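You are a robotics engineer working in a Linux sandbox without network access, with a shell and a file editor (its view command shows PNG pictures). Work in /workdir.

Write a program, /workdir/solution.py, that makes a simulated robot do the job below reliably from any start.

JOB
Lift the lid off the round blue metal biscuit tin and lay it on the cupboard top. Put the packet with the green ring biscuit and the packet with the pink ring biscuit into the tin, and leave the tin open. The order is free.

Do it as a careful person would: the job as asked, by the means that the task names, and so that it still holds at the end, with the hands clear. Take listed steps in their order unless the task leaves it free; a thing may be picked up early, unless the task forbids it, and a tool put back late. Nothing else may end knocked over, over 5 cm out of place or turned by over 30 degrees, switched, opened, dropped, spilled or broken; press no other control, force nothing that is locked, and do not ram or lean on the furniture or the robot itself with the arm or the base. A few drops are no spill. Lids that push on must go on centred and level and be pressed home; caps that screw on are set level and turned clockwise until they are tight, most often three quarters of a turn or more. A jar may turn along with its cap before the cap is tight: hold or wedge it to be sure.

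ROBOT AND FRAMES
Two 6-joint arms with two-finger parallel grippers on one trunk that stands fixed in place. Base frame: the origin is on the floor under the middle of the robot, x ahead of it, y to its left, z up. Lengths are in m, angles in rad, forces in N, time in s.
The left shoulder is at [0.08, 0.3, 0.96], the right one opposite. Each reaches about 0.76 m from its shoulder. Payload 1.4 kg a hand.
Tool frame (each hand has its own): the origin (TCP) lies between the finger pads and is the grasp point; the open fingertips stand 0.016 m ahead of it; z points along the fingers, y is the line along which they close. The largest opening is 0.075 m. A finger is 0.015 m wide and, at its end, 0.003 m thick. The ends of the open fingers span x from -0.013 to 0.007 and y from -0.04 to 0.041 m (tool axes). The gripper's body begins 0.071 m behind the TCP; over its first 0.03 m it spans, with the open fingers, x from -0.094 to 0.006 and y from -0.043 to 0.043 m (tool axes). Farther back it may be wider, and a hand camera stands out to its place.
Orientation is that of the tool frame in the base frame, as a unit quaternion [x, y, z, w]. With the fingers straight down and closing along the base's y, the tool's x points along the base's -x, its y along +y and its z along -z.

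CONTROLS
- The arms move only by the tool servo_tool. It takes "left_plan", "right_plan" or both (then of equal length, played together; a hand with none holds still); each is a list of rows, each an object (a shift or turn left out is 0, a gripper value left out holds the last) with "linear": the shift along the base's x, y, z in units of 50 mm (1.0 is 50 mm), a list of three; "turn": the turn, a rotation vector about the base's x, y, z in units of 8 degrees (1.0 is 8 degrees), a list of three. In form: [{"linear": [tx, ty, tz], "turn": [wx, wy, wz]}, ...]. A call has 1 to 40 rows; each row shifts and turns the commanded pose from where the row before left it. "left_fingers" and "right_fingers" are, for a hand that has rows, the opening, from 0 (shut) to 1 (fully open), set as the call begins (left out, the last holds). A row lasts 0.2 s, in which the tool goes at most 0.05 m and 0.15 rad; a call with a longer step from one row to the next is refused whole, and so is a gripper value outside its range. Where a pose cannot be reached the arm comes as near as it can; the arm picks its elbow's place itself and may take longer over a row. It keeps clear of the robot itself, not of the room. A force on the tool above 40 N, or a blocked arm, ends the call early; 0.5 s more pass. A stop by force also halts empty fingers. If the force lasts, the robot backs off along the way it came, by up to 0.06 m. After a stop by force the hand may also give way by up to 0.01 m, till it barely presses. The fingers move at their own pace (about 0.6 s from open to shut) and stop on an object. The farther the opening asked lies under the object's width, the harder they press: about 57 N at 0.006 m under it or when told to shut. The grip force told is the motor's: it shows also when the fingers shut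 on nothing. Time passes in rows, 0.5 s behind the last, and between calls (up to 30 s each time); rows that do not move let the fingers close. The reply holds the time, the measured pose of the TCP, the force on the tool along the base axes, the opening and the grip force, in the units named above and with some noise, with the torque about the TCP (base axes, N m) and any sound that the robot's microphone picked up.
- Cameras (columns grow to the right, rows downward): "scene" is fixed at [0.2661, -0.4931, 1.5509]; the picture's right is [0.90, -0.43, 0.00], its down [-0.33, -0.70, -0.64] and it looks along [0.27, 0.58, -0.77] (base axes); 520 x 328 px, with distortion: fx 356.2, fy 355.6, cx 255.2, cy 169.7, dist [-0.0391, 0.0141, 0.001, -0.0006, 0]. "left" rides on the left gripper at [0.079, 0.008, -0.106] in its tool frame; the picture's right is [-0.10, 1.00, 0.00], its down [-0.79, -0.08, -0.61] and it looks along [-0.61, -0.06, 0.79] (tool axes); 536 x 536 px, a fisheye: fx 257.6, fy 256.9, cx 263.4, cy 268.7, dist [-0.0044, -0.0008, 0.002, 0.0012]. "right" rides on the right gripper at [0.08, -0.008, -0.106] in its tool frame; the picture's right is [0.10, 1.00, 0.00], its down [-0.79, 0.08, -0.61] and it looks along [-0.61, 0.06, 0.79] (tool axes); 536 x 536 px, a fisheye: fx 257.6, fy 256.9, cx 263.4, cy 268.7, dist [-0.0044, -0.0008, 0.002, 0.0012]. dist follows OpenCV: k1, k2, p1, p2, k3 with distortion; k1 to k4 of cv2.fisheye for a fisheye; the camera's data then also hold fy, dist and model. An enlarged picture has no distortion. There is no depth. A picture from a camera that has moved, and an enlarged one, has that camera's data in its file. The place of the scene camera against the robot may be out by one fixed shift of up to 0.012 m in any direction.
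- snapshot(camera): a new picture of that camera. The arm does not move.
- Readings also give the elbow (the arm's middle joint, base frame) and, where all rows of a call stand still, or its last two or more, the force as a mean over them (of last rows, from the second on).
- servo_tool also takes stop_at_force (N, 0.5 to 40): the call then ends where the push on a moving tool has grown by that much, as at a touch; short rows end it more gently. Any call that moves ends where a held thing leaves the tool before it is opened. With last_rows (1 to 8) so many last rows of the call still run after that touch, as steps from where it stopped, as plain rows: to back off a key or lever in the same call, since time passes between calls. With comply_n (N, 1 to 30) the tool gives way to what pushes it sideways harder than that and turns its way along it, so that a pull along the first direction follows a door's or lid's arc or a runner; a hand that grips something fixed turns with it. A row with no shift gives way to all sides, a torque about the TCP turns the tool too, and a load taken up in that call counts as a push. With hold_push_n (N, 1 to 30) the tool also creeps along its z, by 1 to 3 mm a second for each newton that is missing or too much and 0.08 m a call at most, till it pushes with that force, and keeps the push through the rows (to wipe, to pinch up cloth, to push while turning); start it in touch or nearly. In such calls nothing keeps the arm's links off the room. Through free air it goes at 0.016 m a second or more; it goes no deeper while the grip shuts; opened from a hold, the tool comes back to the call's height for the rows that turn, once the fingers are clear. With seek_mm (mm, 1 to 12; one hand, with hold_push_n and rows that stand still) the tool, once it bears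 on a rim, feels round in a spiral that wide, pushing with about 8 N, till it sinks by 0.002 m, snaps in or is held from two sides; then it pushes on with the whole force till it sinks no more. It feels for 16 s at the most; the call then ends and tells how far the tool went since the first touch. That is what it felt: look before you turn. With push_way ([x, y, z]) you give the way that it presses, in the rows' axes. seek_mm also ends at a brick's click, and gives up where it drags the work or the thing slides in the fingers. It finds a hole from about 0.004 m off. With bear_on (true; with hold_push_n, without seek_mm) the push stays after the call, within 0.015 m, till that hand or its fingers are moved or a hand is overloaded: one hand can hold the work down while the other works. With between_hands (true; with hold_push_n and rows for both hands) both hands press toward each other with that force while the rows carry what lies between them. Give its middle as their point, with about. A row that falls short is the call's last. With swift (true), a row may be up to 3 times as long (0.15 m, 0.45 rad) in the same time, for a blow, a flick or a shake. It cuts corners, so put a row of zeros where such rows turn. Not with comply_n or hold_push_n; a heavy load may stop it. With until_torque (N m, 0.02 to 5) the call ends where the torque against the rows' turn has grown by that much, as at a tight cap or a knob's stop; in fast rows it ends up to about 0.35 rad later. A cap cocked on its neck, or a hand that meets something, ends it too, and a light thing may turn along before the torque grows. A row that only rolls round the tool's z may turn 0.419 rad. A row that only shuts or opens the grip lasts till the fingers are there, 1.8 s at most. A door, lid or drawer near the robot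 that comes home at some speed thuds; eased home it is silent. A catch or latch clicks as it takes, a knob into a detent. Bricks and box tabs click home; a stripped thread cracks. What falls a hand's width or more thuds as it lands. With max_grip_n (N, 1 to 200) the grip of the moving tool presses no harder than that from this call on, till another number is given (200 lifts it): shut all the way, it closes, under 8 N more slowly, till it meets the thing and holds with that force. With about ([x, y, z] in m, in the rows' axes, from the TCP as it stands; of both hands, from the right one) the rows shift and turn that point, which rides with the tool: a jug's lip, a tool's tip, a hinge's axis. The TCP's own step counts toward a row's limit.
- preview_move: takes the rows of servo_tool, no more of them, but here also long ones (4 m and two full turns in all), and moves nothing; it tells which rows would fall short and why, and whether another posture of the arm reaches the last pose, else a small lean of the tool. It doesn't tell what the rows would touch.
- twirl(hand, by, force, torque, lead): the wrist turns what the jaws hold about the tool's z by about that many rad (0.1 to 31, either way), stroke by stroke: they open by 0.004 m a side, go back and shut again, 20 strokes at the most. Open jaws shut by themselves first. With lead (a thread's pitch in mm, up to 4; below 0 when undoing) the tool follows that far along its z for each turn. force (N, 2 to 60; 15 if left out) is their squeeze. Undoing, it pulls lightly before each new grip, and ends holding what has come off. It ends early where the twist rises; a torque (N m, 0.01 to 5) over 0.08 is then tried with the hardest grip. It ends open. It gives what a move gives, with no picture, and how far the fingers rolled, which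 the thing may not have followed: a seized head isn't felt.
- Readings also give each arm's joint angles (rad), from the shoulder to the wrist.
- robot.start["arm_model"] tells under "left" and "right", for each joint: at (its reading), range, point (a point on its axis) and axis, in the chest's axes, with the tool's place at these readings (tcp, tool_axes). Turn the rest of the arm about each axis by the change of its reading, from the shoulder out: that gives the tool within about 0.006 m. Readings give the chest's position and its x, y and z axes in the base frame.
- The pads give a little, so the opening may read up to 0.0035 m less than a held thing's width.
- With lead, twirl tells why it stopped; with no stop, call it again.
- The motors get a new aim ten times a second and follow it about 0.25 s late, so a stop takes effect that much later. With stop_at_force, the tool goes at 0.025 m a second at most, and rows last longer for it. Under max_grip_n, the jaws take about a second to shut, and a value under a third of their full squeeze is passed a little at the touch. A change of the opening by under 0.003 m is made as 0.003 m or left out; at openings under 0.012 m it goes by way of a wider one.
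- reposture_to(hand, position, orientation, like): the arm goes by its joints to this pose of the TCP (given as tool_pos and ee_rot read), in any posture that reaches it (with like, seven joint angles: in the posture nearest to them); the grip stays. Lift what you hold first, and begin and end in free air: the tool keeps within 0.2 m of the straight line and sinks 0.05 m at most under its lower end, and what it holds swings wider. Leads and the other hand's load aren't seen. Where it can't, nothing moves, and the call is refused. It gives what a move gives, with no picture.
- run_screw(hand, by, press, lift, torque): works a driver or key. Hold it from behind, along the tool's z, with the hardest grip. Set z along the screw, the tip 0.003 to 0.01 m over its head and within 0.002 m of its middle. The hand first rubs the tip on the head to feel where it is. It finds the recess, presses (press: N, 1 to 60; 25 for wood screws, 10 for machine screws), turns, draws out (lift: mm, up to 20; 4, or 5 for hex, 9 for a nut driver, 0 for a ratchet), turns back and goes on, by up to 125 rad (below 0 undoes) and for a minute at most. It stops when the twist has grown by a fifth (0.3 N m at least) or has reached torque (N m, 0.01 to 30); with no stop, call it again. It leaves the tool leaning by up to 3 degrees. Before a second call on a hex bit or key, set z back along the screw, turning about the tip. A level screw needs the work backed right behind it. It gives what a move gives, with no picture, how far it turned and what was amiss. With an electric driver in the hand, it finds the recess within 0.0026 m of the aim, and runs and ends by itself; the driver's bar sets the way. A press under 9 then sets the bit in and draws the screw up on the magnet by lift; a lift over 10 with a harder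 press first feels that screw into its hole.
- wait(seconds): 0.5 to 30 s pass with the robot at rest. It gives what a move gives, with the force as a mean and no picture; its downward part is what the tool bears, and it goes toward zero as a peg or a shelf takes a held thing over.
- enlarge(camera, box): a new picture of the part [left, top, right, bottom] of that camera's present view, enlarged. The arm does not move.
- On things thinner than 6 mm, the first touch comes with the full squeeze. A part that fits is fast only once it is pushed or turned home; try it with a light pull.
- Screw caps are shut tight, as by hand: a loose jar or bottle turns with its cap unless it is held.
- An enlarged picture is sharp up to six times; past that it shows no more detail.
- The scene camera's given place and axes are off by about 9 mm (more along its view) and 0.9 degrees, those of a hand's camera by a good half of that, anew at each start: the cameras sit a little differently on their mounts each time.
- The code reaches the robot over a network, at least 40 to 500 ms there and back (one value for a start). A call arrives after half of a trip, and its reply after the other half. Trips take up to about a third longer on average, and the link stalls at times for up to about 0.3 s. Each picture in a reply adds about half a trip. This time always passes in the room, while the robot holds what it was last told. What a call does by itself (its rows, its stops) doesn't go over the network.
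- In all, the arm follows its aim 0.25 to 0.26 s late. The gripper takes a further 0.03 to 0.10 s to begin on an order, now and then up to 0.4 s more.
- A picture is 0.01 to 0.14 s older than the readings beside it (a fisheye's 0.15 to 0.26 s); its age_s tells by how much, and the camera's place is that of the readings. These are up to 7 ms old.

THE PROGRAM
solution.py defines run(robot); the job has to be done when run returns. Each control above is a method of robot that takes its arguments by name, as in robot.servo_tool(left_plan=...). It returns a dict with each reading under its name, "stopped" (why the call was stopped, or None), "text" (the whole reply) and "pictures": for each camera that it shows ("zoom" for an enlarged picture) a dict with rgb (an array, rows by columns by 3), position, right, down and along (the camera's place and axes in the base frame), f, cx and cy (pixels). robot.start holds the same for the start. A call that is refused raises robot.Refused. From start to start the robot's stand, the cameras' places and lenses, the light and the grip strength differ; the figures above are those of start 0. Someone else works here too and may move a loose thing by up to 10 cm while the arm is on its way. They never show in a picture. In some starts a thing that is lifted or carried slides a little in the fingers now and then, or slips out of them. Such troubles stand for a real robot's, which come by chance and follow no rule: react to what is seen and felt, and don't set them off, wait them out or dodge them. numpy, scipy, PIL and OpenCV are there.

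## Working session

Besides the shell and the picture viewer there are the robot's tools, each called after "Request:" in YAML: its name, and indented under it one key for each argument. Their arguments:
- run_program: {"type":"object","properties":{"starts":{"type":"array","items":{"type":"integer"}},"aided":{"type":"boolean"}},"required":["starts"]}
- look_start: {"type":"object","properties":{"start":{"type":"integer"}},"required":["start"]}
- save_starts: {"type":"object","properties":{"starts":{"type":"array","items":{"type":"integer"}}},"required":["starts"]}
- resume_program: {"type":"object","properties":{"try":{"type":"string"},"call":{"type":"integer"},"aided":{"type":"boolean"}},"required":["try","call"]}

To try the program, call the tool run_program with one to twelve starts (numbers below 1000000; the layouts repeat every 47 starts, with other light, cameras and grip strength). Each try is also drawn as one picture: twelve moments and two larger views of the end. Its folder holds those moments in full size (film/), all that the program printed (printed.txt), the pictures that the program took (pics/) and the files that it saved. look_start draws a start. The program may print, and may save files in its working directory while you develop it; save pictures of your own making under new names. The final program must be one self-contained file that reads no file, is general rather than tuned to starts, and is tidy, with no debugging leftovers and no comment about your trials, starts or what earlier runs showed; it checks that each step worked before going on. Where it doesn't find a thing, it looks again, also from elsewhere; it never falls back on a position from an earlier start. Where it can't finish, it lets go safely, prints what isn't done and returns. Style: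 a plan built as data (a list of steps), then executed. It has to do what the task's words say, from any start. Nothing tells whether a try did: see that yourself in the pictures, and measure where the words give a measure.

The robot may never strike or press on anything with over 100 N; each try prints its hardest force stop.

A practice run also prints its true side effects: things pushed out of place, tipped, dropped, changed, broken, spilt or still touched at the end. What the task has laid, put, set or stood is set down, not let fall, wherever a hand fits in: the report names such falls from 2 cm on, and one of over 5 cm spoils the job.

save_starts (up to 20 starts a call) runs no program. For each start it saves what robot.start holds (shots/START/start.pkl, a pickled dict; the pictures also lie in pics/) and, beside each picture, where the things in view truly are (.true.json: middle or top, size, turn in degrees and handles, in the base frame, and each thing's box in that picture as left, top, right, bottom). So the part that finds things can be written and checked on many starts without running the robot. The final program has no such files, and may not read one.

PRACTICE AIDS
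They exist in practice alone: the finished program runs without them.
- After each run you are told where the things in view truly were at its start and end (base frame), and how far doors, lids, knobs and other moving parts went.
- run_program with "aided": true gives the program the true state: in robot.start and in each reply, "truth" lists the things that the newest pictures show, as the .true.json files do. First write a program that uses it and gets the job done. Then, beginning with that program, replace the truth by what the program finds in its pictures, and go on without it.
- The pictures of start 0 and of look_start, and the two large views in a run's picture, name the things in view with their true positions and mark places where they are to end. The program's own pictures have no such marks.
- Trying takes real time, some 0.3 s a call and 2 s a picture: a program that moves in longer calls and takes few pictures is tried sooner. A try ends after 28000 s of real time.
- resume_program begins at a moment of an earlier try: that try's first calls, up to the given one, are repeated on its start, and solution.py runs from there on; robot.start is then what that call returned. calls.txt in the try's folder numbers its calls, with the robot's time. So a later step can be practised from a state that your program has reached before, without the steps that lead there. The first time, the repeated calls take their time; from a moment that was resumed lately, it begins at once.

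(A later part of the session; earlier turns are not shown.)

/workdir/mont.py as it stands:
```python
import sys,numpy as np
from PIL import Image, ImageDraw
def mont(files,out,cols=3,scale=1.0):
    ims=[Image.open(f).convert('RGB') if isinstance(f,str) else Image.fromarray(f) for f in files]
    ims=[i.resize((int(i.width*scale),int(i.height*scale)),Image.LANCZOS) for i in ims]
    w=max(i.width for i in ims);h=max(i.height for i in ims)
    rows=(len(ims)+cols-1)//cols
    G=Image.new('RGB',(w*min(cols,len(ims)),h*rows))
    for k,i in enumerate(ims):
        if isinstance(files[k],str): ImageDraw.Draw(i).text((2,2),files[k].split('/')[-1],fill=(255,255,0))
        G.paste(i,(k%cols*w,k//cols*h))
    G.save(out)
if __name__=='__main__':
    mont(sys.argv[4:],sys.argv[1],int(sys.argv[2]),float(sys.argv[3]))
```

View /tmp/m.png

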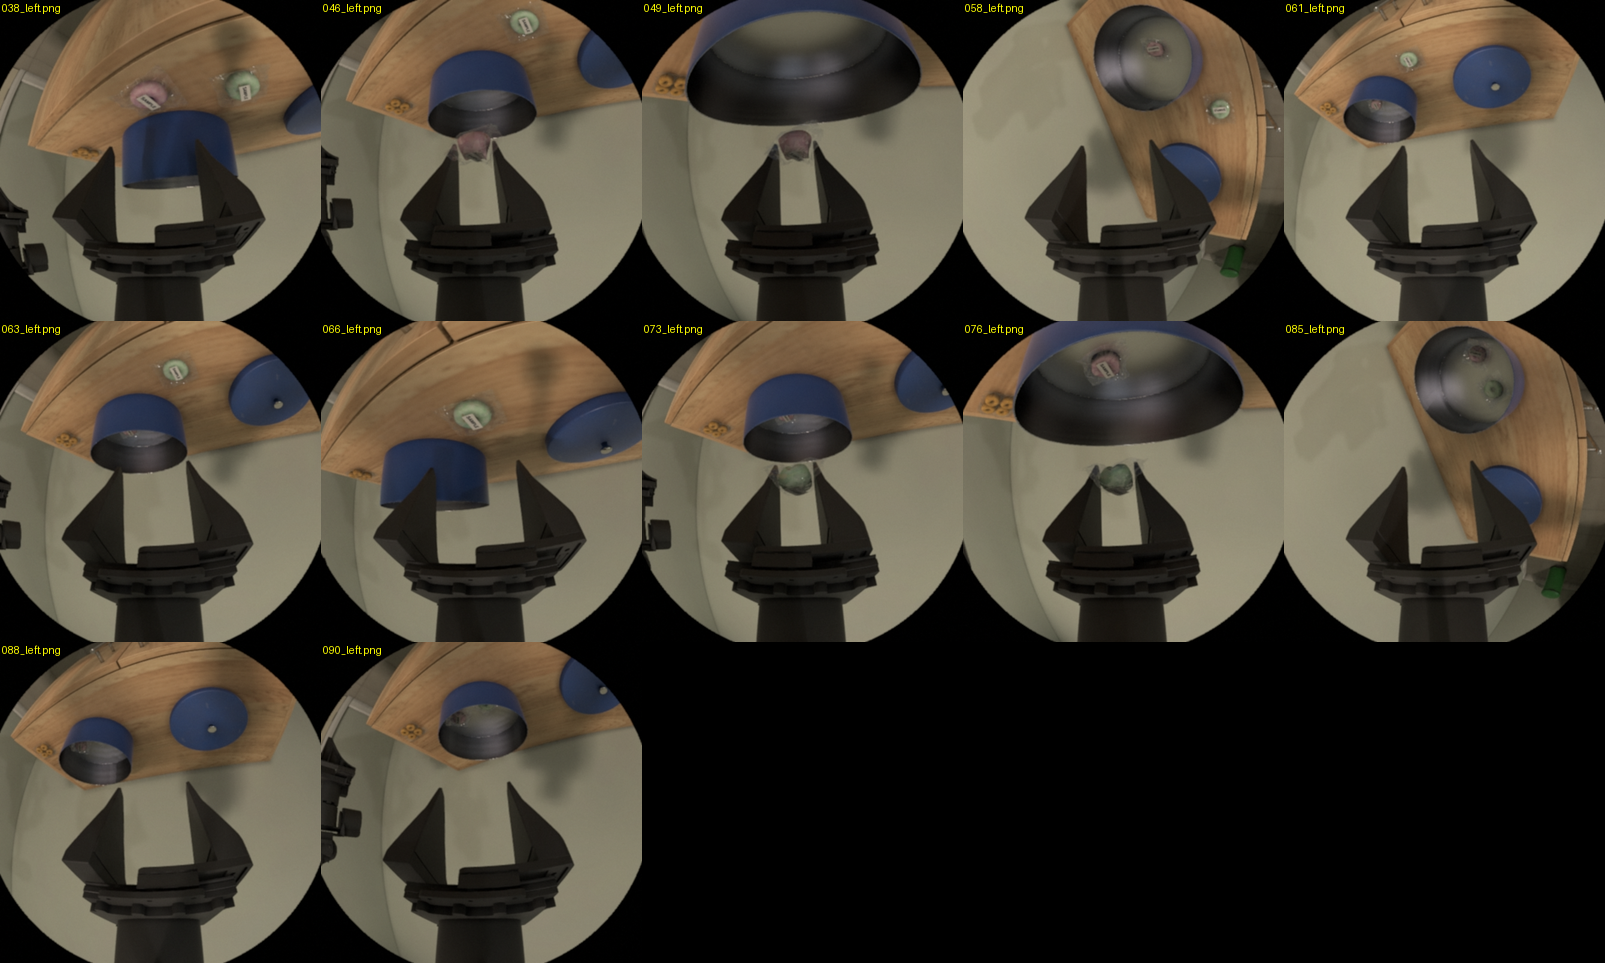

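```bash
cd /workdir && ls && wc -l src/* devtail.py && cat build.sh && cat src/a_head.py src/b_see.py
```

```text
aided_v1.py
an1.py
build.sh
clean.py
data.py
devhead.py
devtail.py
kin.py
lg.sh
lib.py
mont.py
old
opt1.py
opt2.py
opt3.py
pics
pm.sh
runs
shots
solution.py
src
start0
t2.py
t_drum.py
t_pk.py
t_plan.py
t_sc.py
t_tips.py
   77 src/a_head.py
  223 src/b_see.py
  223 src/d_arm.py
  366 src/e_job.py
   53 devtail.py
  942 total
#!/bin/bash
cd /workdir; cat src/*.py > clean.py
if [ "$1" = clean ]; then cp clean.py solution.py; else cat clean.py devtail.py $1 > solution.py; fi
python3 -c "import solution" && wc -l solution.py
"""Open the biscuit tin, lay its lid on the cupboard top and put the two ring biscuit packets in.

The hand cameras find everything. Each is first calibrated on its own fingertips; the outline of the tin then
gives the height of the cupboard top and the true tilt of the hand. PLAN, at the end, lists the steps.
"""
from collections import namedtuple

import cv2
import numpy as np
from scipy.ndimage import map_coordinates
from scipy.optimize import least_squares
from scipy.spatial.transform import Rotation, Slerp

UP = np.array([0.0, 0.0, 1.0])

# Sizes of the things, in m.
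TIN_RADIUS, TIN_HEIGHT = 0.097, 0.0845
LID_RADIUS, LID_HEIGHT, LID_SEAT = 0.0995, 0.015, 0.071
KNOB_HEIGHT = 0.029
RING_RADIUS, RING_HEIGHT = 0.019, 0.008
PACKET_RADIUS, PACKET_HEIGHT = 0.040, 0.017

# The arm, in m and rad.
SHOULDER_OUT, UPPER_ARM, FOREARM, WRIST_LINK = 0.020, 0.264, 0.2522, 0.0739
KNUCKLE_TO_TOOL = np.array([0.044, 0.0, 0.1667])
LONGEST_STRETCH = 0.510
JOINT_FRICTION = np.array([0.002, 0.009, 0.0055, 0.006])
WRIST_LEVER = 0.2

# The gripper, in m and in the tool's axes.
OPENING = 0.075
FINGERTIP = np.array([0.004, 0.0012, 0.015])
FINGER_SECTIONS = ((0.016, -0.008, 0.005, 0.003), (0.0, -0.016, 0.008, 0.007), (-0.016, -0.032, 0.008, 0.012),
                   (-0.032, -0.058, 0.008, 0.018), (-0.040, -0.092, 0.009, 0.021), (-0.056, -0.096, 0.009, 0.022))
CAMERA_MIDDLE, CAMERA_RADIUS = np.array([0.087, 0.0, -0.117]), 0.018

# Peak speeds, in m/s.
TRAVEL, CARRY, APPROACH, CREEP = 0.18, 0.12, 0.06, 0.025


class Trouble(Exception):
    """An attempt at a step did not work."""


def unit(v):
    return v / np.linalg.norm(v, axis=-1, keepdims=True)


def turn(rotation_vector):
    return Rotation.from_rotvec(rotation_vector).as_matrix()


def turn_between(start, end):
    return Rotation.from_matrix(end @ start.T).as_rotvec()


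def flat(v):
    return v * [1.0, 1.0, 0.0]


def gap(a, b):
    """Distance as seen from above."""
    return np.linalg.norm(flat(a - b), axis=-1)


def circle(radius, angles, height=0.0):
    return np.c_[radius * np.cos(angles), radius * np.sin(angles), np.full(len(angles), height)]


def around(count):
    return np.linspace(-np.pi, np.pi, count, endpoint=False)


def grid(xs, ys, zs):
    return np.stack(np.meshgrid(xs, ys, zs, indexing="ij"), axis=-1).reshape(-1, 3)


# ---------------------------------------------------------------- pictures

class View:
    """A picture of a hand's fisheye camera, with its geometry and its colours."""

    def __init__(self, picture):
        self.position, self.axes = camera_pose(picture)
        self.focal = np.array([picture["f"], picture["fy"]])
        self.centre = np.array([picture["cx"], picture["cy"]])
        self.lens = np.r_[np.array(picture["dist"])[::-1], 1.0]
        self.rgb = cv2.GaussianBlur(np.asarray(picture["rgb"], np.float32), (0, 0), 0.8)
        grey = self.rgb.mean(axis=2)
        rows, columns = np.indices(grey.shape)
        self.inside = np.hypot(columns - self.centre[0], rows - self.centre[1]) < 1.1 * picture["f"]
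        self.free = self.inside.copy()
        log = np.log(self.rgb + 4.0)
        red, blue = log[..., 0] - log[..., 1], log[..., 2] - log[..., 1]
        wood = self.inside & (red - blue > 0.42) & (grey > 35)
        if not wood.any():
            wood = self.inside
        # Colours are reckoned from the wood's, which takes out the light and the camera's cast.
        self.red = red - np.median(red[wood])
        self.blue = blue - np.median(blue[wood])
        self.light = grey / np.median(grey[wood])
        self.paint = self.inside & (self.blue - self.red > 0.78) & (self.light > 0.12)
        self.rings = {}

    def rays(self, pixels):
        xy = (np.reshape(pixels, (-1, 2)) - self.centre) / self.focal
        bent = np.linalg.norm(xy, axis=1) + 1e-9
        angle = bent
        for _ in range(4):
            angle = bent / np.polyval(self.lens, angle ** 2)
        return np.c_[xy * (np.sin(angle) / bent)[:, None], np.cos(angle)] @ self.axes.T

    def pixels(self, points):
        v = (np.reshape(points, (-1, 3)) - self.position) @ self.axes
        off = np.hypot(v[:, 0], v[:, 1]) + 1e-9
        angle = np.minimum(np.arctan2(off, v[:, 2]), 1.6)
        return v[:, :2] * (angle * np.polyval(self.lens, angle ** 2) / off)[:, None] * self.focal + self.centre

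    def on_level(self, pixels, height):
        rays = self.rays(pixels)
        return self.position + rays * ((height - self.position[2]) / np.minimum(rays[:, 2], -1e-3))[:, None]

    def cover(self, points):
        """Take what a convex body with these corners hides out of the free part of the picture."""
        mask = np.zeros(self.free.shape, np.uint8)
        cv2.fillConvexPoly(mask, cv2.convexHull(np.int32(np.round(self.pixels(points)))), 1)
        self.free &= cv2.dilate(mask, np.ones((7, 7))) == 0


def camera_pose(picture):
    axes = np.array([picture["right"], picture["down"], picture["along"]], float).T
    return np.array(picture["position"], float), Rotation.from_matrix(axes).as_matrix()


def sample(image, pixels):
    return map_coordinates(np.float32(image), [pixels[..., 1], pixels[..., 0]], order=1)


def blobs(mask, least):
    """Pixels (column, row) of each connected patch of the mask, largest first."""
    count, labels, stats, _ = cv2.connectedComponentsWithStats(np.uint8(mask))
    order = sorted(range(1, count), key=lambda i: -stats[i, cv2.CC_STAT_AREA])
    return [np.argwhere(labels == i)[:, ::-1] for i in order if stats[i, cv2.CC_STAT_AREA] >= least]


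def find_fingertip(view, tip, root):
    """The pixel of the fingertip that is expected at the given point, or None if it does not stand out."""
    tip, root = view.pixels([tip, root])
    left, top = np.round(tip).astype(int) - 40
    patch = view.rgb[top:top + 100, left:left + 80].max(axis=2)
    dark = patch < (np.percentile(patch, 4) + np.median(patch)) / 2
    for finger in blobs(dark, 100):
        length = finger @ unit(tip - root)
        depth = length.max() - length
        if finger[:, 1].max() == len(patch) - 1 and 30 < np.sum(depth < 10) < 130:
            return np.average(finger, axis=0, weights=np.clip(4.0 - depth, 0.0, 2.0)) + [left, top]
    return None


# A round blue body: its radii at the foot and at the top, its height, and whether one sees into it.
Drum = namedtuple("Drum", "foot top height hollow")
SHUT_TIN = Drum(TIN_RADIUS, LID_RADIUS, LID_SEAT + LID_HEIGHT, False)
OPEN_TIN = Drum(TIN_RADIUS, TIN_RADIUS, TIN_HEIGHT, True)
LID = Drum(LID_RADIUS + 0.001, LID_RADIUS, LID_HEIGHT, False)
# A drum found in a picture: support is the share of its seen outline that lies on edges.
Fit = namedtuple("Fit", "drum foot tilt support seen")


def painted(drum, feet, eye, rays):
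    """For each place of the drum's foot and each ray, whether the ray meets blue paint."""
    slope = rays[:, :2] / np.minimum(rays[:, 2:], -1e-3)
    start = eye - feet
    square, mixed = np.sum(slope ** 2, axis=1), start[:, :2] @ slope.T
    rest = np.sum(start[:, :2] ** 2, axis=1)[:, None] - drum.top ** 2
    bottom, top = -start[:, 2:], np.minimum(drum.height - start[:, 2:], 0.0)

    def within(z):
        return (square * z + 2 * mixed) * z + rest < 0

    met = within(np.clip(-mixed / square, bottom, top))
    return met & ~within(top) if drum.hollow else met


def outline(drum, eye):
    """Points on the drum's visible edges and the edges' directions, in the drum's own frame."""
    facing = np.arctan2(eye[1], eye[0])
    half = np.arccos(min(1.0, drum.foot / np.hypot(eye[0], eye[1])))
    angles = around(120)
    near = angles[np.abs(angles) < half - 0.05] + facing
    rim = (angles if drum.hollow else angles[(np.abs(angles) > half) == (eye[2] > drum.height)]) + facing
    points = [circle(drum.foot, near), circle(drum.top, rim, drum.height)]
    ways = [circle(1.0, near + np.pi / 2), circle(1.0, rim + np.pi / 2)]
    for height in np.arange(0.006, drum.height - 0.02, 0.005) if half > 0 else ():
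        points.append(circle(drum.foot, facing + np.array([-half, half]), height))
        ways.append([UP, UP])
    return np.vstack(points), np.vstack(ways)


def find_edges(view, at, across, reach):
    """The strongest edge within reach across each pixel, whether it is in free sight and whether it is distinct."""
    steps = np.arange(-reach, reach + 0.1, 0.25)
    lines = at[:, None] + steps[:, None] * across[:, None]
    change = sum((sample(layer, lines + across[:, None]) - sample(layer, lines - across[:, None])) ** 2
                 for layer in (view.blue - view.red, 0.7 * np.log(view.light + 0.1)))
    best = np.argmax(change * (1 - 0.6 * (steps / reach) ** 2), axis=1)
    edges = at + steps[best, None] * across
    # The edge itself lies where the colour is halfway between those of its two sides.
    short = edges[:, None] + np.arange(-3.0, 3.1, 0.5)[:, None] * across[:, None]
    colours = np.stack([sample(view.rgb[..., k], short) for k in range(3)], axis=-1)
    colours -= colours[:, :1]
    share = np.sum(colours * colours[:, -1:], axis=2) / (np.sum(colours[:, -1:] ** 2, axis=2) + 1.0)
    edges += np.clip(6.5 * (0.5 - share.mean(axis=1)), -1.5, 1.5)[:, None] * across
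    return edges, sample(view.free, lines).min(axis=1) > 0.5, change.max(axis=1) > 0.08 ** 2


def fit_drum(view, drum, foot, may_tilt):
    """Draw the drum's outline onto the picture's edges, starting from the given place."""
    def lie(state):
        return turn(np.r_[state[3:], 0.0] * may_tilt)

    def place(points, state):
        return view.pixels(points @ lie(state).T + state[:3])

    def misfit(state, points, edges, across):
        off = np.sum((place(points, state) - edges) * across, axis=1)
        return np.r_[off, state[3:] / 0.05, (state[2] - foot[2]) / 0.02]

    state = np.r_[foot, 0.0, 0.0]
    for reach in (16, 10, 5, 3):
        points, ways = outline(drum, (view.position - state[:3]) @ lie(state))
        at = place(points, state)
        across = unit(place(points + 1e-3 * ways, state) - at + 1e-12)[:, ::-1] * [1, -1]
        edges, seen, distinct = find_edges(view, at, across, reach)
        good = seen & distinct
        if good.sum() < 25:
            return Fit(drum, foot, np.zeros(3), 0.0, 0.0)
        result = least_squares(misfit, state, args=(points[good], edges[good], across[good]),
                               loss="soft_l1" if reach > 5 else "cauchy", x_scale=0.01)
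        state = result.x
    support = np.sum(np.abs(result.fun[:-3]) < 1.5) / seen.sum()
    return Fit(drum, state[:3], np.r_[state[3:], 0.0] * may_tilt, support, seen.mean())


def find_drum(view, patch, drums, heights):
    """That of the drums which best explains the blue patch, standing at about one of the heights."""
    pace = max(2, int(np.sqrt(len(patch) / 250)))
    spots = np.argwhere(view.free[::pace, ::pace])[:, ::-1] * pace
    spots = spots[np.all((spots > patch.min(axis=0) - 40) & (spots < patch.max(axis=0) + 40), axis=1)]
    worth = np.where(view.paint[spots[:, 1], spots[:, 0]], 1.0, -1.0)
    rays, span = view.rays(spots), np.arange(-0.14, 0.141, 0.01)
    tried = []
    for drum in drums:
        feet = np.vstack([flat(view.on_level(patch.mean(axis=0), z + drum.height / 2)) + grid(span, span, [z])
                          for z in heights])
        feet = feet[np.argmax(painted(drum, feet, view.position, rays) @ worth)]
        feet = feet + grid(*[np.arange(-0.015, 0.016, 0.005)] * 3)
        cover = painted(drum, feet, view.position, rays) @ worth
        fit = fit_drum(view, drum, feet[np.argmax(cover)], True)
        tried.append((fit.support + cover.max() / np.sum(worth > 0), fit))
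    return max(tried, key=lambda t: t[0])[1]


def ring_pixels(view, colour):
    """The pixels that have the colour of these biscuits."""
    red, blue = view.red, view.blue
    mask = {"pink": (red > -0.10) & (blue > 0.18) & (blue < 0.45) & (blue + red > 0.18),
            "green": (red > -0.55) & (red < -0.26) & (blue > 0.0) & (blue + red < -0.09),
            "yellow": (red > -0.05) & (blue < -0.20)}[colour]
    mask &= view.inside & (view.light > 0.25) & (cv2.dilate(np.uint8(view.paint), np.ones((7, 7))) == 0)
    return np.argwhere(cv2.medianBlur(np.uint8(mask), 3))[:, ::-1]


def pixels_near(view, pixels, point, radius):
    """Those of the pixels that show something within the radius of the point, and the area that they cover there."""
    sight = point - view.position
    close = pixels[np.linalg.norm(np.cross(view.rays(pixels), sight), axis=1) < radius]
    return close, len(close) * (sight @ sight) / view.focal.prod()


def find_ring(view, colour, table, allowed):
    """The spot on the table under the biscuit of that colour, among the allowed spots, or None."""
    pixels = ring_pixels(view, colour)
    pixels = pixels[view.free[pixels[:, 1], pixels[:, 0]]]
    seeds = view.on_level(pixels, table + RING_HEIGHT)
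    seeds = seeds[allowed(seeds)]
    if len(seeds) < 10:
        return None
    middle = max(seeds[::1 + len(seeds) // 150], key=lambda p: pixels_near(view, pixels, p, RING_RADIUS)[1])
    for _ in range(2):
        close, area = pixels_near(view, pixels, middle, 1.4 * RING_RADIUS)
        if len(close) < 10 or area < 1e-4:
            return None
        shape = cv2.moments(cv2.convexHull(np.int32(close)))
        if shape["m00"] < 10:
            return None
        middle = view.on_level([shape["m10"] / shape["m00"], shape["m01"] / shape["m00"]], table + RING_HEIGHT)[0]
    whole = sample(view.free, view.pixels(middle + circle(RING_RADIUS, around(16)))).min() > 0.5
    return middle - RING_HEIGHT * UP if whole else None
```

```bash
cd /workdir && cat src/d_arm.py
```

```text
# ---------------------------------------------------------------- arms

Pose = namedtuple("Pose", "position axes")


def shifted(pose, by):
    return Pose(pose.position + by, pose.axes)


def lean_of(pose):
    return np.degrees(np.arccos(-pose.axes[2, 2]))


def difference(start, end):
    """The shift and the turn from one pose to another."""
    return np.r_[end.position - start.position, turn_between(start.axes, end.axes)]


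def hand_boxes(width):
    """One half of the hand (y >= 0) as boxes: lowest corner, highest corner and rounding."""
    boxes = [((-0.094, 0.0, -0.088), (0.006, 0.043, -0.056), 0.0),
             ((-0.044, 0.0, -0.24), (-0.044, 0.0, -0.09), 0.029),
             ((-0.02, 0.0, -0.124), (0.08, 0.013, -0.112), 0.0),
             (CAMERA_MIDDLE, CAMERA_MIDDLE + [0.0, 0.015, 0.0], CAMERA_RADIUS)]
    for outer, inner in zip(FINGER_SECTIONS, FINGER_SECTIONS[1:]):
        boxes.append((((outer[1] + inner[1]) / 2, width / 2, inner[0]), (inner[2], width / 2 + inner[3], outer[0]), 0.0))
    return [np.array(part) for part in zip(*boxes)]


def clearance(pose, width, obstacles, table):
    """The least room between the hand and the obstacle points, or between its camera and the table."""
    points = (obstacles - pose.position) @ pose.axes
    points[:, 1] = np.abs(points[:, 1])
    low, high, rounding = hand_boxes(width)
    low[low[:, 1] == 0.0, 1] = -1.0
    beyond = np.maximum(low[:, None] - points, points - high[:, None])
    room = np.linalg.norm(np.maximum(beyond, 0.0), axis=2) + np.minimum(beyond.max(axis=2), 0.0) - rounding[:, None]
    return min(room.min(), (pose.position + pose.axes @ CAMERA_MIDDLE)[2] - CAMERA_RADIUS - table)


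class Arm:
    """One arm with its camera. Its poses are true ones: the readings, corrected by the tilt seen in pictures."""

    def __init__(self, robot, name, readings):
        self.robot, self.name, self.readings = robot, name, readings
        self.side = 1.0 if name == "left" else -1.0
        self.base = flat(np.array(robot.start["arm_model"][name]["point"][0])) + robot.start["chest position"]
        self.home = self.aim = self.read()
        self.tilt, self.sag, self.drag = np.zeros(3), np.zeros(6), np.zeros(4)
        self.given_mount = self.mount = self.seat(robot.start["pictures"][name])
        self.out = self.calibrated = False

    def read(self):
        return Pose(np.array(self.readings[self.name + "_tool_pos"]),
                    Rotation.from_quat(self.readings[self.name + "_ee_rot"]).as_matrix())

    @property
    def width(self):
        return self.readings[self.name + "_grip_width"]

    @property
    def pose(self):
        return self.tilted(self.read(), 1.0)

    def frame(self, point):
        """The ways out from the shoulder toward the point, to the left of that and up, as rows."""
        out = unit(flat(point - self.base))
        return np.array([out, [-out[1], out[0], 0.0], UP])

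    def tilted(self, pose, sign):
        """From a pose as it reads to the true one (sign 1), or back (sign -1)."""
        axes = turn(sign * self.tilt @ self.frame(pose.position)) @ pose.axes
        return Pose(pose.position + WRIST_LEVER * (axes - pose.axes)[:, 2], axes)

    def posture(self, pose):
        """For a pose as it reads: the arm's stretch, its first four joint angles and how each moves the tool."""
        knuckle = pose.position - pose.axes @ KNUCKLE_TO_TOOL
        out, side, _ = self.frame(knuckle)
        lean = np.arctan2(pose.axes[:, 2] @ out, -pose.axes[2, 2])
        wrist = knuckle + WRIST_LINK * (UP * np.cos(lean) - out * np.sin(lean))
        shoulder = self.base + SHOULDER_OUT * out
        stretch = np.linalg.norm(wrist - shoulder)
        bend = np.arccos(np.clip((stretch ** 2 - UPPER_ARM ** 2 - FOREARM ** 2) / (2 * UPPER_ARM * FOREARM), -1, 1))
        lift = (np.arctan2((wrist - shoulder) @ out, (wrist - shoulder)[2])
                - np.arctan2(FOREARM * np.sin(bend), UPPER_ARM + FOREARM * np.cos(bend)))
        elbow = shoulder + UPPER_ARM * (out * np.sin(lift) + UP * np.cos(lift))
        hinges = np.array([UP, side, side, side])
        motions = np.c_[np.cross(hinges, pose.position - [self.base, shoulder, elbow, wrist]), hinges]
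        return stretch, np.array([np.arctan2(out[1], out[0]), lift, bend, -lean - lift - bend]), motions

    def leaning(self, point, lean, heading=0.0, roll=0.0):
        """The pose at the point with the fingers leaning out from straight down; angles in degrees."""
        lean, heading, roll = np.radians([lean, heading, roll])
        local = turn(heading * UP) @ turn([0.0, -lean, 0.0]) @ turn(roll * UP) @ np.diag([-1.0, 1.0, -1.0])
        return Pose(point, self.frame(point).T @ local)

    def reaches(self, pose):
        return self.posture(self.tilted(pose, -1.0))[0] <= LONGEST_STRETCH

    def least_lean(self, point, lean, heading=0.0, roll=0.0):
        """The least lean, from the given one on, at which the arm reaches the point; 80 where there is none."""
        while lean < 80 and not self.reaches(self.leaning(point, lean, heading, roll)):
            lean += 1
        return lean

    def over(self, point, lean, heading=0.0, roll=0.0):
        return self.leaning(point, self.least_lean(point, lean, heading, roll), heading, roll)

    def play(self, rows, width=None, **options):
        if width is not None:
            options[self.name + "_fingers"] = width / OPENING
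        reply = self.robot.servo_tool(**{self.name + "_plan": rows}, **options)
        self.readings.update(reply)
        if reply["stopped"]:
            self.aim, self.sag = self.read(), np.zeros(6)
            raise Trouble(reply["stopped"])

    def move(self, *poses, speed=TRAVEL, width=None):
        """Go smoothly through the poses, leading the command by the joints' friction and sag."""
        stops = [self.read()] + [self.tilted(pose, -1.0) for pose in poses]
        legs = [difference(a, b) for a, b in zip(stops, stops[1:])]
        marks = np.cumsum([0.0] + [max(np.linalg.norm(d[:3]), 0.3 * np.linalg.norm(d[3:]), 1e-6) for d in legs])
        time = np.linspace(0.0, 1.0, int(np.clip(np.ceil(7.5 * marks[-1] / speed), 2, 39)) + 1)[1:]
        along = np.minimum(time ** 2 * (3 - 2 * time), 1.0) * marks[-1]
        positions = np.array([np.interp(along, marks, [s.position[k] for s in stops]) for k in range(3)]).T
        turns = Slerp(marks, Rotation.from_matrix([s.axes for s in stops]))(along).as_matrix()
        rows, before = [], self.posture(stops[0])[1]
        for position, axes in zip(positions, turns):
            _, angles, motions = self.posture(Pose(position, axes))
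            self.drag, before = np.clip(self.drag + (angles - before) / 0.002, -1.0, 1.0), angles
            lead = (JOINT_FRICTION * self.drag) @ motions + self.sag
            aim = Pose(position + lead[:3], turn(lead[3:]) @ axes)
            step, self.aim = difference(self.aim, aim), aim
            rows.append({"linear": (step[:3] / 0.05).tolist(), "turn": (np.degrees(step[3:]) / 8.0).tolist()})
        self.play(rows + [{}], width)
        missing = difference(self.read(), stops[-1])
        most = np.repeat([0.02, 0.08], 3)
        self.sag = np.clip(self.sag + missing * (1.0 if speed <= APPROACH else 0.5), -most, most)
        return np.linalg.norm(missing[:3])

    def descend(self, *poses, within=0.002):
        """Come down through the poses and ease into the last one."""
        self.move(*poses[:-1], shifted(poses[-1], 0.008 * UP), speed=APPROACH)
        for _ in range(2):
            if self.move(poses[-1], speed=CREEP) < within:
                break

    def grip(self, width, force=200):
        self.play([{}], width, max_grip_n=force)

    def finger_corners(self, side):
        return np.vstack([grid([back, front], side * (self.width / 2 + np.array([0.0, thick])), [z])
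                          for z, back, front, thick in FINGER_SECTIONS])

    def seat(self, picture):
        """The camera's pose in the tool's frame, by the picture's data and the last readings."""
        (position, axes), tool = camera_pose(picture), self.read()
        return Pose((position - tool.position) @ tool.axes, tool.axes.T @ axes)

    def aim_view(self, view):
        position, axes = self.pose
        view.position, view.axes = position + axes @ self.mount.position, axes @ self.mount.axes

    def view(self):
        """A new picture, taken with the arm at rest, in which the hand's own parts are masked."""
        for _ in range(3):
            picture = self.robot.snapshot(camera=self.name)["pictures"][self.name]
            if np.linalg.norm(self.seat(picture).position - self.given_mount.position) < 0.0015:
                break
            self.readings.update(self.robot.wait(seconds=0.5))
        view = View(picture)
        self.aim_view(view)
        body = grid([-0.094, 0.006], [-0.05, 0.05], [-0.056, -0.2])
        for corners in (self.finger_corners(1), self.finger_corners(-1), body):
            view.cover(corners @ self.pose.axes.T + self.pose.position)
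        return view

    def calibrate(self):
        """Find the camera's true seat from where it shows the open fingertips."""
        view, (position, axes) = self.view(), self.pose
        tips = [position + axes @ ((FINGERTIP + [0.0, self.width / 2, 0.0]) * [1, side, 1]) for side in (1, -1)]
        found = [find_fingertip(view, tip, tip + axes @ [0.0, 0.005 * side, -0.03]) for tip, side in zip(tips, (1, -1))]
        if any(pixel is None for pixel in found):
            return False

        def misfit(change):
            self.mount = Pose(self.given_mount.position + change[:3], self.given_mount.axes @ turn(change[3] * UP))
            self.aim_view(view)
            return (view.pixels(tips) - found).ravel()

        change = least_squares(misfit, np.zeros(4), x_scale=0.01).x
        likely = np.linalg.norm(change[:3]) < 0.025 and abs(change[3]) < 0.04
        misfit(change * likely)
        return likely

    def ready_pose(self, lean):
        return self.leaning(self.home.position + [0.02, 0.0, 0.14], lean)

    def wake(self):
        """Raise the hand from its rest, and calibrate its camera the first time."""
        if not self.out:
            self.out = True
            self.move(shifted(self.ready_pose(10), -0.04 * UP), self.ready_pose(40), width=OPENING)
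        for lean in (60, 75, 45):
            if not self.calibrated:
                self.move(self.ready_pose(lean), width=OPENING)
                self.calibrated = self.calibrate()
        if not self.calibrated:
            raise Trouble("the %s camera does not show the fingertips" % self.name)

    def rise(self, height):
        """Go straight up to at least this height, leaning further if the reach needs it."""
        position, axes = self.pose
        if position[2] < height - 0.01:
            target = Pose(flat(position) + height * UP, axes)
            self.move(target if self.reaches(target) else self.over(target.position, lean_of(target)), speed=CARRY)

    def park(self):
        if self.out:
            self.move(self.ready_pose(10))
            self.out = False
```

```bash
cd /workdir && cat src/e_job.py devtail.py lg.sh pm.sh
```

```text
# ---------------------------------------------------------------- what is where

class Job:
    """The two arms and what has been seen so far. Places are those of the things' feet."""

    def __init__(self, robot):
        readings = dict(robot.start)
        self.arms = [Arm(robot, name, readings) for name in ("left", "right")]
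        self.tin = self.tin_home = self.lid = self.lid_spot = self.held = None
        self.shut = True
        self.rings = {}

    @property
    def table(self):
        return self.tin[2]

    def use(self, arm):
        """Work with this arm from now on; the other one makes way."""
        if arm is not self.arm:
            self.withdraw()
            self.arm = arm
        arm.wake()
        return arm

    def withdraw(self):
        if self.arm.out and self.tin is not None:
            self.arm.rise(self.table + 0.16)
        self.arm.park()

    def look(self, close=False):
        """Take a picture and note the tin, the lid and the packets in it; None if the tin is not made out.

        From close by the tin is cut off or partly hidden, so it is only sought near its last place.
        """
        arm = self.arm
        view = arm.view()
        if self.held:
            view.cover(arm.pose.position + 0.045 * unit(grid([-1, 0, 1], [-1, 0, 1], [-1.0, 0.01, 1.0])))
        if close:
            tin, lid = fit_drum(view, SHUT_TIN if self.shut else OPEN_TIN, self.tin, False), None
            if tin.support < 0.6 or abs(tin.foot[2] - self.table) > 0.008:
                return None
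        else:
            heights = np.arange(0.66, 0.92, 0.02) if self.tin is None else [self.table]
            fits = [find_drum(view, patch, (SHUT_TIN, OPEN_TIN, LID), heights)
                    for patch in blobs(view.paint & view.free, 600)[:3]]
            fits = [fit for fit in fits if fit.support > 0.7 and fit.seen > 0.55 and np.linalg.norm(fit.tilt) < 0.17]
            tin = next((fit for fit in fits if fit.drum != LID), None)
            lid = next((fit for fit in fits if fit.drum == LID), None)
            if tin is None:
                return None
        self.tin, self.shut = self.level(view, tin), tin.drum == SHUT_TIN
        if self.tin_home is None:
            self.tin_home = self.tin
        if lid:
            self.lid = flat(lid.foot) + self.table * UP
        for colour in ("pink", "green", "yellow"):
            spot = None if colour == self.held else find_ring(view, colour, self.table, self.may_lie)
            if spot is not None:
                self.rings[colour] = spot
                view.rings[colour] = spot
        return view

    def level(self, view, fit):
        """The drum stands upright, so its tilt in the picture is the hand's. Returns its corrected foot."""
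        seen_at = (fit.foot - view.position) @ view.axes
        self.arm.tilt = self.arm.tilt - self.arm.frame(self.arm.pose.position) @ fit.tilt
        self.arm.aim_view(view)
        return view.position + view.axes @ seen_at

    def may_lie(self, points):
        return gap(points, self.tin) < 0.4

    def in_tin(self, spot):
        return gap(spot, self.tin) < TIN_RADIUS

    def front_view(self, arm, point):
        """The pose from which a tin or lid at the point is seen whole."""
        return arm.over(point - 0.135 * arm.frame(point)[0] + 0.18 * UP, 42)

    def top_view(self, arm, point, way):
        """The pose, with the camera rolled to one side, from which it looks steeply down at the point."""
        return arm.over(point + [-0.095, 0.07 * way, 0.235] @ arm.frame(point), 38, roll=90.0 * way)

    def wide_view(self, arm, across=0.2):
        return arm.over(np.array([0.53, across * arm.side, 1.06]), 30)

    def search(self, what, found, first=()):
        """Look from one place after another, with both hands if need be, till found(view) holds."""
        def lookouts():
            yield from first
            for arm in sorted(self.arms, key=lambda arm: arm is not self.arm):
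                yield self.wide_view(self.use(arm))
                yield self.wide_view(arm, 0.05)
                for way in (1, -1) if self.tin is not None else ():
                    yield self.top_view(arm, self.tin, way)

        for pose in lookouts():
            self.arm.move(pose)
            view = self.look()
            if view and found(view):
                return view
        raise Trouble("%s is not to be seen" % what)

    def obstacles(self, but=None):
        points = [self.tin + circle(TIN_RADIUS, around(90), height) for height in (0.02, 0.04, 0.06, TIN_HEIGHT)]
        if self.lid is not None:
            points += [self.lid + circle(radius, around(40), LID_HEIGHT) for radius in (0.04, 0.07, LID_RADIUS)]
            points.append(self.lid + circle(0.01, around(6), KNOB_HEIGHT + 0.005))
        for colour, spot in self.rings.items():
            if colour != but:
                points += [flat(spot) + circle(radius, around(12), self.table + PACKET_HEIGHT) for radius in (0.01, 0.022)]
        return np.vstack(points)


def roomiest_spot(job, view):
    """The place on the bare wood, within the arm's reach, that leaves the lid most room; None if there is none."""
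    pace = 0.005
    xs, ys = np.arange(-0.3, 0.3, pace), np.arange(-0.7, 0.7, pace)
    points = job.tin + grid(xs, ys, [0.0])
    wood = cv2.medianBlur(np.uint8(view.free & (np.hypot(view.red, view.blue) < 0.15)), 5)
    bare = (sample(wood, view.pixels(points)) > 0.5).reshape(len(xs), len(ys))
    room = cv2.distanceTransform(np.uint8(np.pad(bare, 1)), cv2.DIST_L2, 5)[1:-1, 1:-1].ravel() * pace - LID_RADIUS
    # The cupboard's front is wooden too; abreast of the tin the wood is sure to be its top.
    worth = np.minimum(room, 0.08) - 0.1 * gap(points, job.tin) - 0.3 * np.abs(points[:, 0] - job.tin[0])
    for index in np.argsort(-worth):
        spot = points[index]
        if room[index] > 0.02 and abs(spot[0] - job.tin[0]) < 0.12 and job.arm.least_lean(spot + 0.05 * UP, 40) <= 50:
            return spot
    return None


# ---------------------------------------------------------------- the lid

def survey(job):
    def found(view):
        job.lid_spot = roomiest_spot(job, view)
        return job.lid_spot is not None

    job.search("the tin, with room for its lid,", found)


def knob_pose(arm, lid):
    point = lid + (KNOB_HEIGHT + 0.0025) * UP - 0.005 * arm.frame(lid)[0]
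    return arm.leaning(point, arm.least_lean(point + 0.025 * UP, 45))


def grip_knob(job, grasp):
    arm = job.arm
    arm.descend(grasp)
    arm.grip(0.0)
    if not 0.012 < arm.width < 0.027:
        raise Trouble("the fingers missed the knob")
    job.held = "lid"


def take_lid(job):
    """Grip the lid on the tin by its knob and lift it clear of the rim."""
    arm = job.use(min(job.arms, key=lambda arm: gap(arm.base, job.lid_spot)))
    for _ in range(4):
        job.search("the tin", bool, [job.front_view(arm, job.tin)])
        if not job.shut:
            return
        expected = job.tin
        grasp = knob_pose(arm, job.tin + LID_SEAT * UP)
        arm.move(arm.over(grasp.position + 0.04 * UP, 45), speed=CARRY, width=0.055)
        if job.look(close=True) and gap(job.tin, expected) < 0.015:
            break
    else:
        raise Trouble("the tin does not stay where it was seen")
    grasp = knob_pose(arm, job.tin + LID_SEAT * UP)
    grip_knob(job, grasp)
    for _ in range(3):
        arm.move(arm.over(grasp.position + 0.045 * UP, lean_of(grasp)), speed=CREEP)
        if arm.pose.position[2] > grasp.position[2] + 0.035:
            return lean_of(grasp)
    raise Trouble("the lid does not come off")


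def lay_lid(job, level_lean):
    """Carry the lid, which hangs level at the given lean, to its spot and let it down there."""
    arm = job.arm
    knob = flat(job.lid_spot) + (job.table + KNOB_HEIGHT + 0.0025) * UP
    lean = min(level_lean, 50)
    arm.move(arm.over(flat(knob) + arm.pose.position[2] * UP, level_lean), speed=CARRY)
    dip = LID_RADIUS * np.sin(np.radians(level_lean - lean))
    arm.move(arm.over(knob + (dip + 0.012) * UP, lean), speed=APPROACH)
    # In a light grip the lid can swivel till it lies flat.
    arm.grip(0.0, force=10)
    arm.descend(arm.over(knob, lean), within=0.006)
    let_go(job, 0.055)
    arm.rise(job.table + 0.1)


def let_go(job, width):
    job.held = None
    job.arm.grip(width)


def open_tin(job):
    lean = take_lid(job)
    if lean:
        lay_lid(job, lean)


def tin_is_open(job):
    if job.shut and job.arm.pose.position[2] > job.table + 0.2:
        return False
    arm = job.arm
    arm.move(job.front_view(arm, flat(job.lid_spot) + job.table * UP))
    job.look()
    job.search("the tin", bool)
    return not job.shut and job.lid is not None


# ---------------------------------------------------------------- the packets

Grasp = namedtuple("Grasp", "pose lean heading room")


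def plan_grasp(job, arm, colour):
    """The way of taking the packet that leaves the hand most room, by preference straight from the shoulder."""
    spot, obstacles, grasps = job.rings[colour], job.obstacles(but=colour), []
    for heading in range(-75, 76, 15):
        ahead = circle(0.005, np.radians([heading]))[0] @ arm.frame(spot)
        point = flat(spot) - ahead + (job.table + 0.0175) * UP
        lean = arm.least_lean(point + 0.02 * UP, 38, heading)
        pose = arm.leaning(point, lean, heading)
        grasps.append(Grasp(pose, lean, heading, clearance(pose, OPENING, obstacles, job.table)))
    return max(grasps, key=lambda grasp: min(grasp.room, 0.01) - 4e-5 * abs(grasp.heading))


def packing_point(job, arm, side, height):
    """Where the hand is over the tin's floor when the rim nests between its fingers and its camera."""
    return job.tin + [-0.011, 0.018 * side, height] @ arm.frame(job.tin)


def packing_lean(job, arm):
    return arm.least_lean(packing_point(job, arm, 0, 0.025), 40)


def best_arm(job, colour):
    def worth(arm):
        return (min(plan_grasp(job, arm, colour).room, 0.006) - 0.0005 * np.clip(packing_lean(job, arm) - 48, 0, 12)
                + 0.0008 * (arm is job.arm))

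    return max(job.arms, key=worth)


def holds_packet(job, view, colour):
    position, axes = job.arm.pose
    return pixels_near(view, ring_pixels(view, colour), position + 0.008 * axes[:, 2], 0.03)[1] > 1.2e-4


def take_packet(job, colour):
    """Close the fingers gently on the packet and lift it."""
    def sees_it(view):
        return colour in view.rings

    what = "the %s packet" % colour
    if colour not in job.rings:
        job.search(what, sees_it)
    for _ in range(5):
        arm = job.use(best_arm(job, colour))
        between = (job.rings[colour] + job.tin) / 2
        job.search(what, sees_it, [arm.over(between + [-0.09, 0.0, 0.18] @ arm.frame(between), 36)])
        if job.in_tin(job.rings[colour]):
            return False
        if best_arm(job, colour) is not job.arm:
            continue
        arm, expected = job.arm, job.rings[colour]
        grasp = plan_grasp(job, arm, colour)
        above = [arm.over(grasp.pose.position + rise * UP, grasp.lean, grasp.heading) for rise in (0.12, 0.055)]
        arm.move(*above, speed=CARRY, width=OPENING)
        view = job.look(close=True)
        if view and sees_it(view) and gap(job.rings[colour], expected) < 0.015:
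            break
        arm.rise(job.table + 0.14)
    else:
        raise Trouble("%s does not stay where it was seen" % what)
    grasp = plan_grasp(job, arm, colour)
    arm.descend(grasp.pose)
    arm.grip(0.032, force=6)
    job.held = colour
    arm.move(arm.over(grasp.pose.position + 0.11 * UP, grasp.lean, grasp.heading), speed=CARRY)
    return True


def put_in_tin(job, colour):
    arm = job.arm
    others = [spot for other, spot in job.rings.items() if other != colour and job.in_tin(spot)]
    side = -np.sign((others[0] - job.tin) @ arm.frame(job.tin)[1]) if others else -arm.side
    for _ in range(4):
        arm.move(job.front_view(arm, job.tin), speed=CARRY)
        view = job.look()
        if view is None:
            continue
        if not holds_packet(job, view, colour):
            raise Trouble("the %s packet is not in the fingers" % colour)
        if packing_lean(job, arm) > 53:
            raise Trouble("the tin is too far")
        expected = job.tin
        arm.move(arm.over(packing_point(job, arm, side, 0.13), 40), speed=CARRY)
        view = job.look(close=True)
        if view and holds_packet(job, view, colour) and gap(job.tin, expected) < 0.015:
            break
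    else:
        raise Trouble("the tin does not stay where it was seen")
    way = [arm.over(packing_point(job, arm, side, height), 40) for height in (0.13, 0.1, 0.06, 0.028 if others else 0.022)]
    arm.descend(*way[1:], within=0.005)
    let_go(job, 0.058)
    del job.rings[colour]
    arm.move(*way[-2::-1], speed=APPROACH)


def pack(job, colour):
    if take_packet(job, colour):
        put_in_tin(job, colour)


def is_packed(job, colour):
    if colour not in job.rings:
        job.search("the %s packet" % colour, lambda view: colour in view.rings,
                   [job.top_view(job.arm, job.tin, job.arm.side)])
    return job.in_tin(job.rings[colour])


# ---------------------------------------------------------------- the plan

Step = namedtuple("Step", "goal act done about")
PLAN = [
    Step("tin found, and room for its lid", survey, lambda job: job.lid_spot is not None, ()),
    Step("lid off the tin and on the cupboard top", open_tin, tin_is_open, ()),
    Step("pink packet in the tin", pack, is_packed, ("pink",)),
    Step("green packet in the tin", pack, is_packed, ("green",)),
]
ATTEMPTS = 3


def recover(job):
    job.held = None
    job.arm.grip(0.058)
    if job.tin is not None:
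        job.arm.rise(job.table + 0.16)


def achieve(job, step):
    for _ in range(ATTEMPTS):
        try:
            if step.done(job, *step.about):
                return True
            step.act(job, *step.about)
        except Trouble as trouble:
            print("%s: %s" % (step.goal, trouble))
            recover(job)
    return False


def run(robot):
    job = Job(robot)
    for step in PLAN:
        if not achieve(job, step):
            print("Not done:", step.goal)
            break
    job.withdraw()


# ===== development logging
import pickle, traceback, inspect
np.set_printoptions(precision=4, suppress=True, linewidth=220)
_F = None
_LOG = []
_TRUTH = {}
def _w(*a):
    print(*a, file=_F, flush=True)
def _who():
    return '/'.join(f.function for f in inspect.stack(0)[2:6][::-1] if not f.function.startswith('_') and f.function not in ('run', 'achieve'))
class _Proxy:
    def __init__(s, robot):
        s._r = robot; s.start = robot.start; s.Refused = robot.Refused; s.n = 0
    def __getattr__(s, name):
        f = getattr(s._r, name)
        def call(**kw):
            r = f(**kw); s.n += 1; _Proxy.n_ = s.n
            if r.get('heard'): _w('   HEARD', r['heard'])
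            if r.get('stopped'): _w('   STOPPED', r['stopped'])
            if name == 'snapshot':
                t = [(t['name'][:4], t['centre'], t.get('tilt')) for t in r.get('truth', []) if t['name'][:4] in ('bisc', 'lid', 'samp')]
                _w('  pic %03d_%s' % (s.n, kw['camera']), ' '.join('%s%s/%s' % x for x in t))
                _Proxy.pic = (s.n, {k: v for k, v in r['pictures'][kw['camera']].items() if k != 'rgb'}, r.get('truth'))
            return r
        return call
def _wrap(owner, name, after):
    f = getattr(owner, name) if not isinstance(owner, dict) else owner[name]
    def _g(*a, **k):
        r = f(*a, **k); after(r, *a, **k); return r
    if isinstance(owner, dict): owner[name] = _g
    else: setattr(owner, name, _g)
def _mv(r, arm, *poses, **k):
    e = difference(poses[-1], arm.pose); B = arm.frame(arm.pose.position)
    _w('#%d t%.0f %s %s to %s lean %.0f err %s deg %s w %.4f F %s' % (_Proxy.n_, arm.readings['time_s'], arm.name[0], _who(), poses[-1].position, lean_of(poses[-1]), np.round(B @ e[:3] * 1000, 1), np.round(np.degrees(B @ e[3:]), 1), arm.width, arm.readings[arm.name + '_ft_force']))
def _vw(r, arm):
    _LOG.append(dict(n=_Proxy.pic[0], cam=_Proxy.pic[1], truth=_Proxy.pic[2], name=arm.name, position=r.position, axes=r.axes, tool=tuple(arm.pose), width=arm.width, who=_who()))
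    pickle.dump(_LOG, open('log.pkl', 'wb'))
_wrap(Arm, 'move', _mv)
_wrap(Arm, 'view', _vw)
_wrap(Arm, 'grip', lambda r, arm, *a, **k: _w('#%d grip' % _Proxy.n_, a, k, 'w', arm.width, arm.readings[arm.name + '_grasp_force'], 'at', arm.pose.position))
_wrap(Arm, 'calibrate', lambda r, arm: _w('  calib', r, (arm.mount.position - arm.given_mount.position) * 1000))
_wrap(Job, 'look', lambda r, j, *a, **k: _w('  LOOK', k, 'ok' if r else 'NONE', 'tin', j.tin, 'shut' if j.shut else 'open', 'tilt', np.degrees(j.arm.tilt).round(1), 'lid', j.lid, r.rings if r else ''))
_wrap(globals(), 'fit_drum', lambda r, *a, **k: r.support > 0.55 and _w('     fit', {SHUT_TIN: 'shut', OPEN_TIN: 'open', LID: 'lid'}[r.drum], r.foot, np.degrees(r.tilt).round(1), 'sup %.2f seen %.2f' % (r.support, r.seen)))
_run = run
def run(robot):
    global _F
    _F = open('log.txt', 'w')
    try:
        _run(_Proxy(robot))
    except Exception:
        print(traceback.format_exc()[-1200:])
#!/bin/bash
# lg.sh run from to
awk -v a=$2 -v b=$3 '/^#/{n=substr($1,2)+0} n>=a&&n<=b' runs/$1/log.txt | grep -v "  fit" | sed -E 's/array//g; s/ deg \[[^]]*\]//; s/ F \[[^]]*\]//; s/(0\.[0-9]{3})[0-9]/\1/g; s/lid\[[^]]*\]\/0//; s/ +/ /g' | cut -c1-190
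#!/bin/bash
# pm.sh run first count [cols] [scale]
python3 mont.py /tmp/m.png ${4:-5} ${5:-0.6} $(ls runs/$1/pics/*.png | grep -v 000_ | tail -n +$2 | head -n $3)
```

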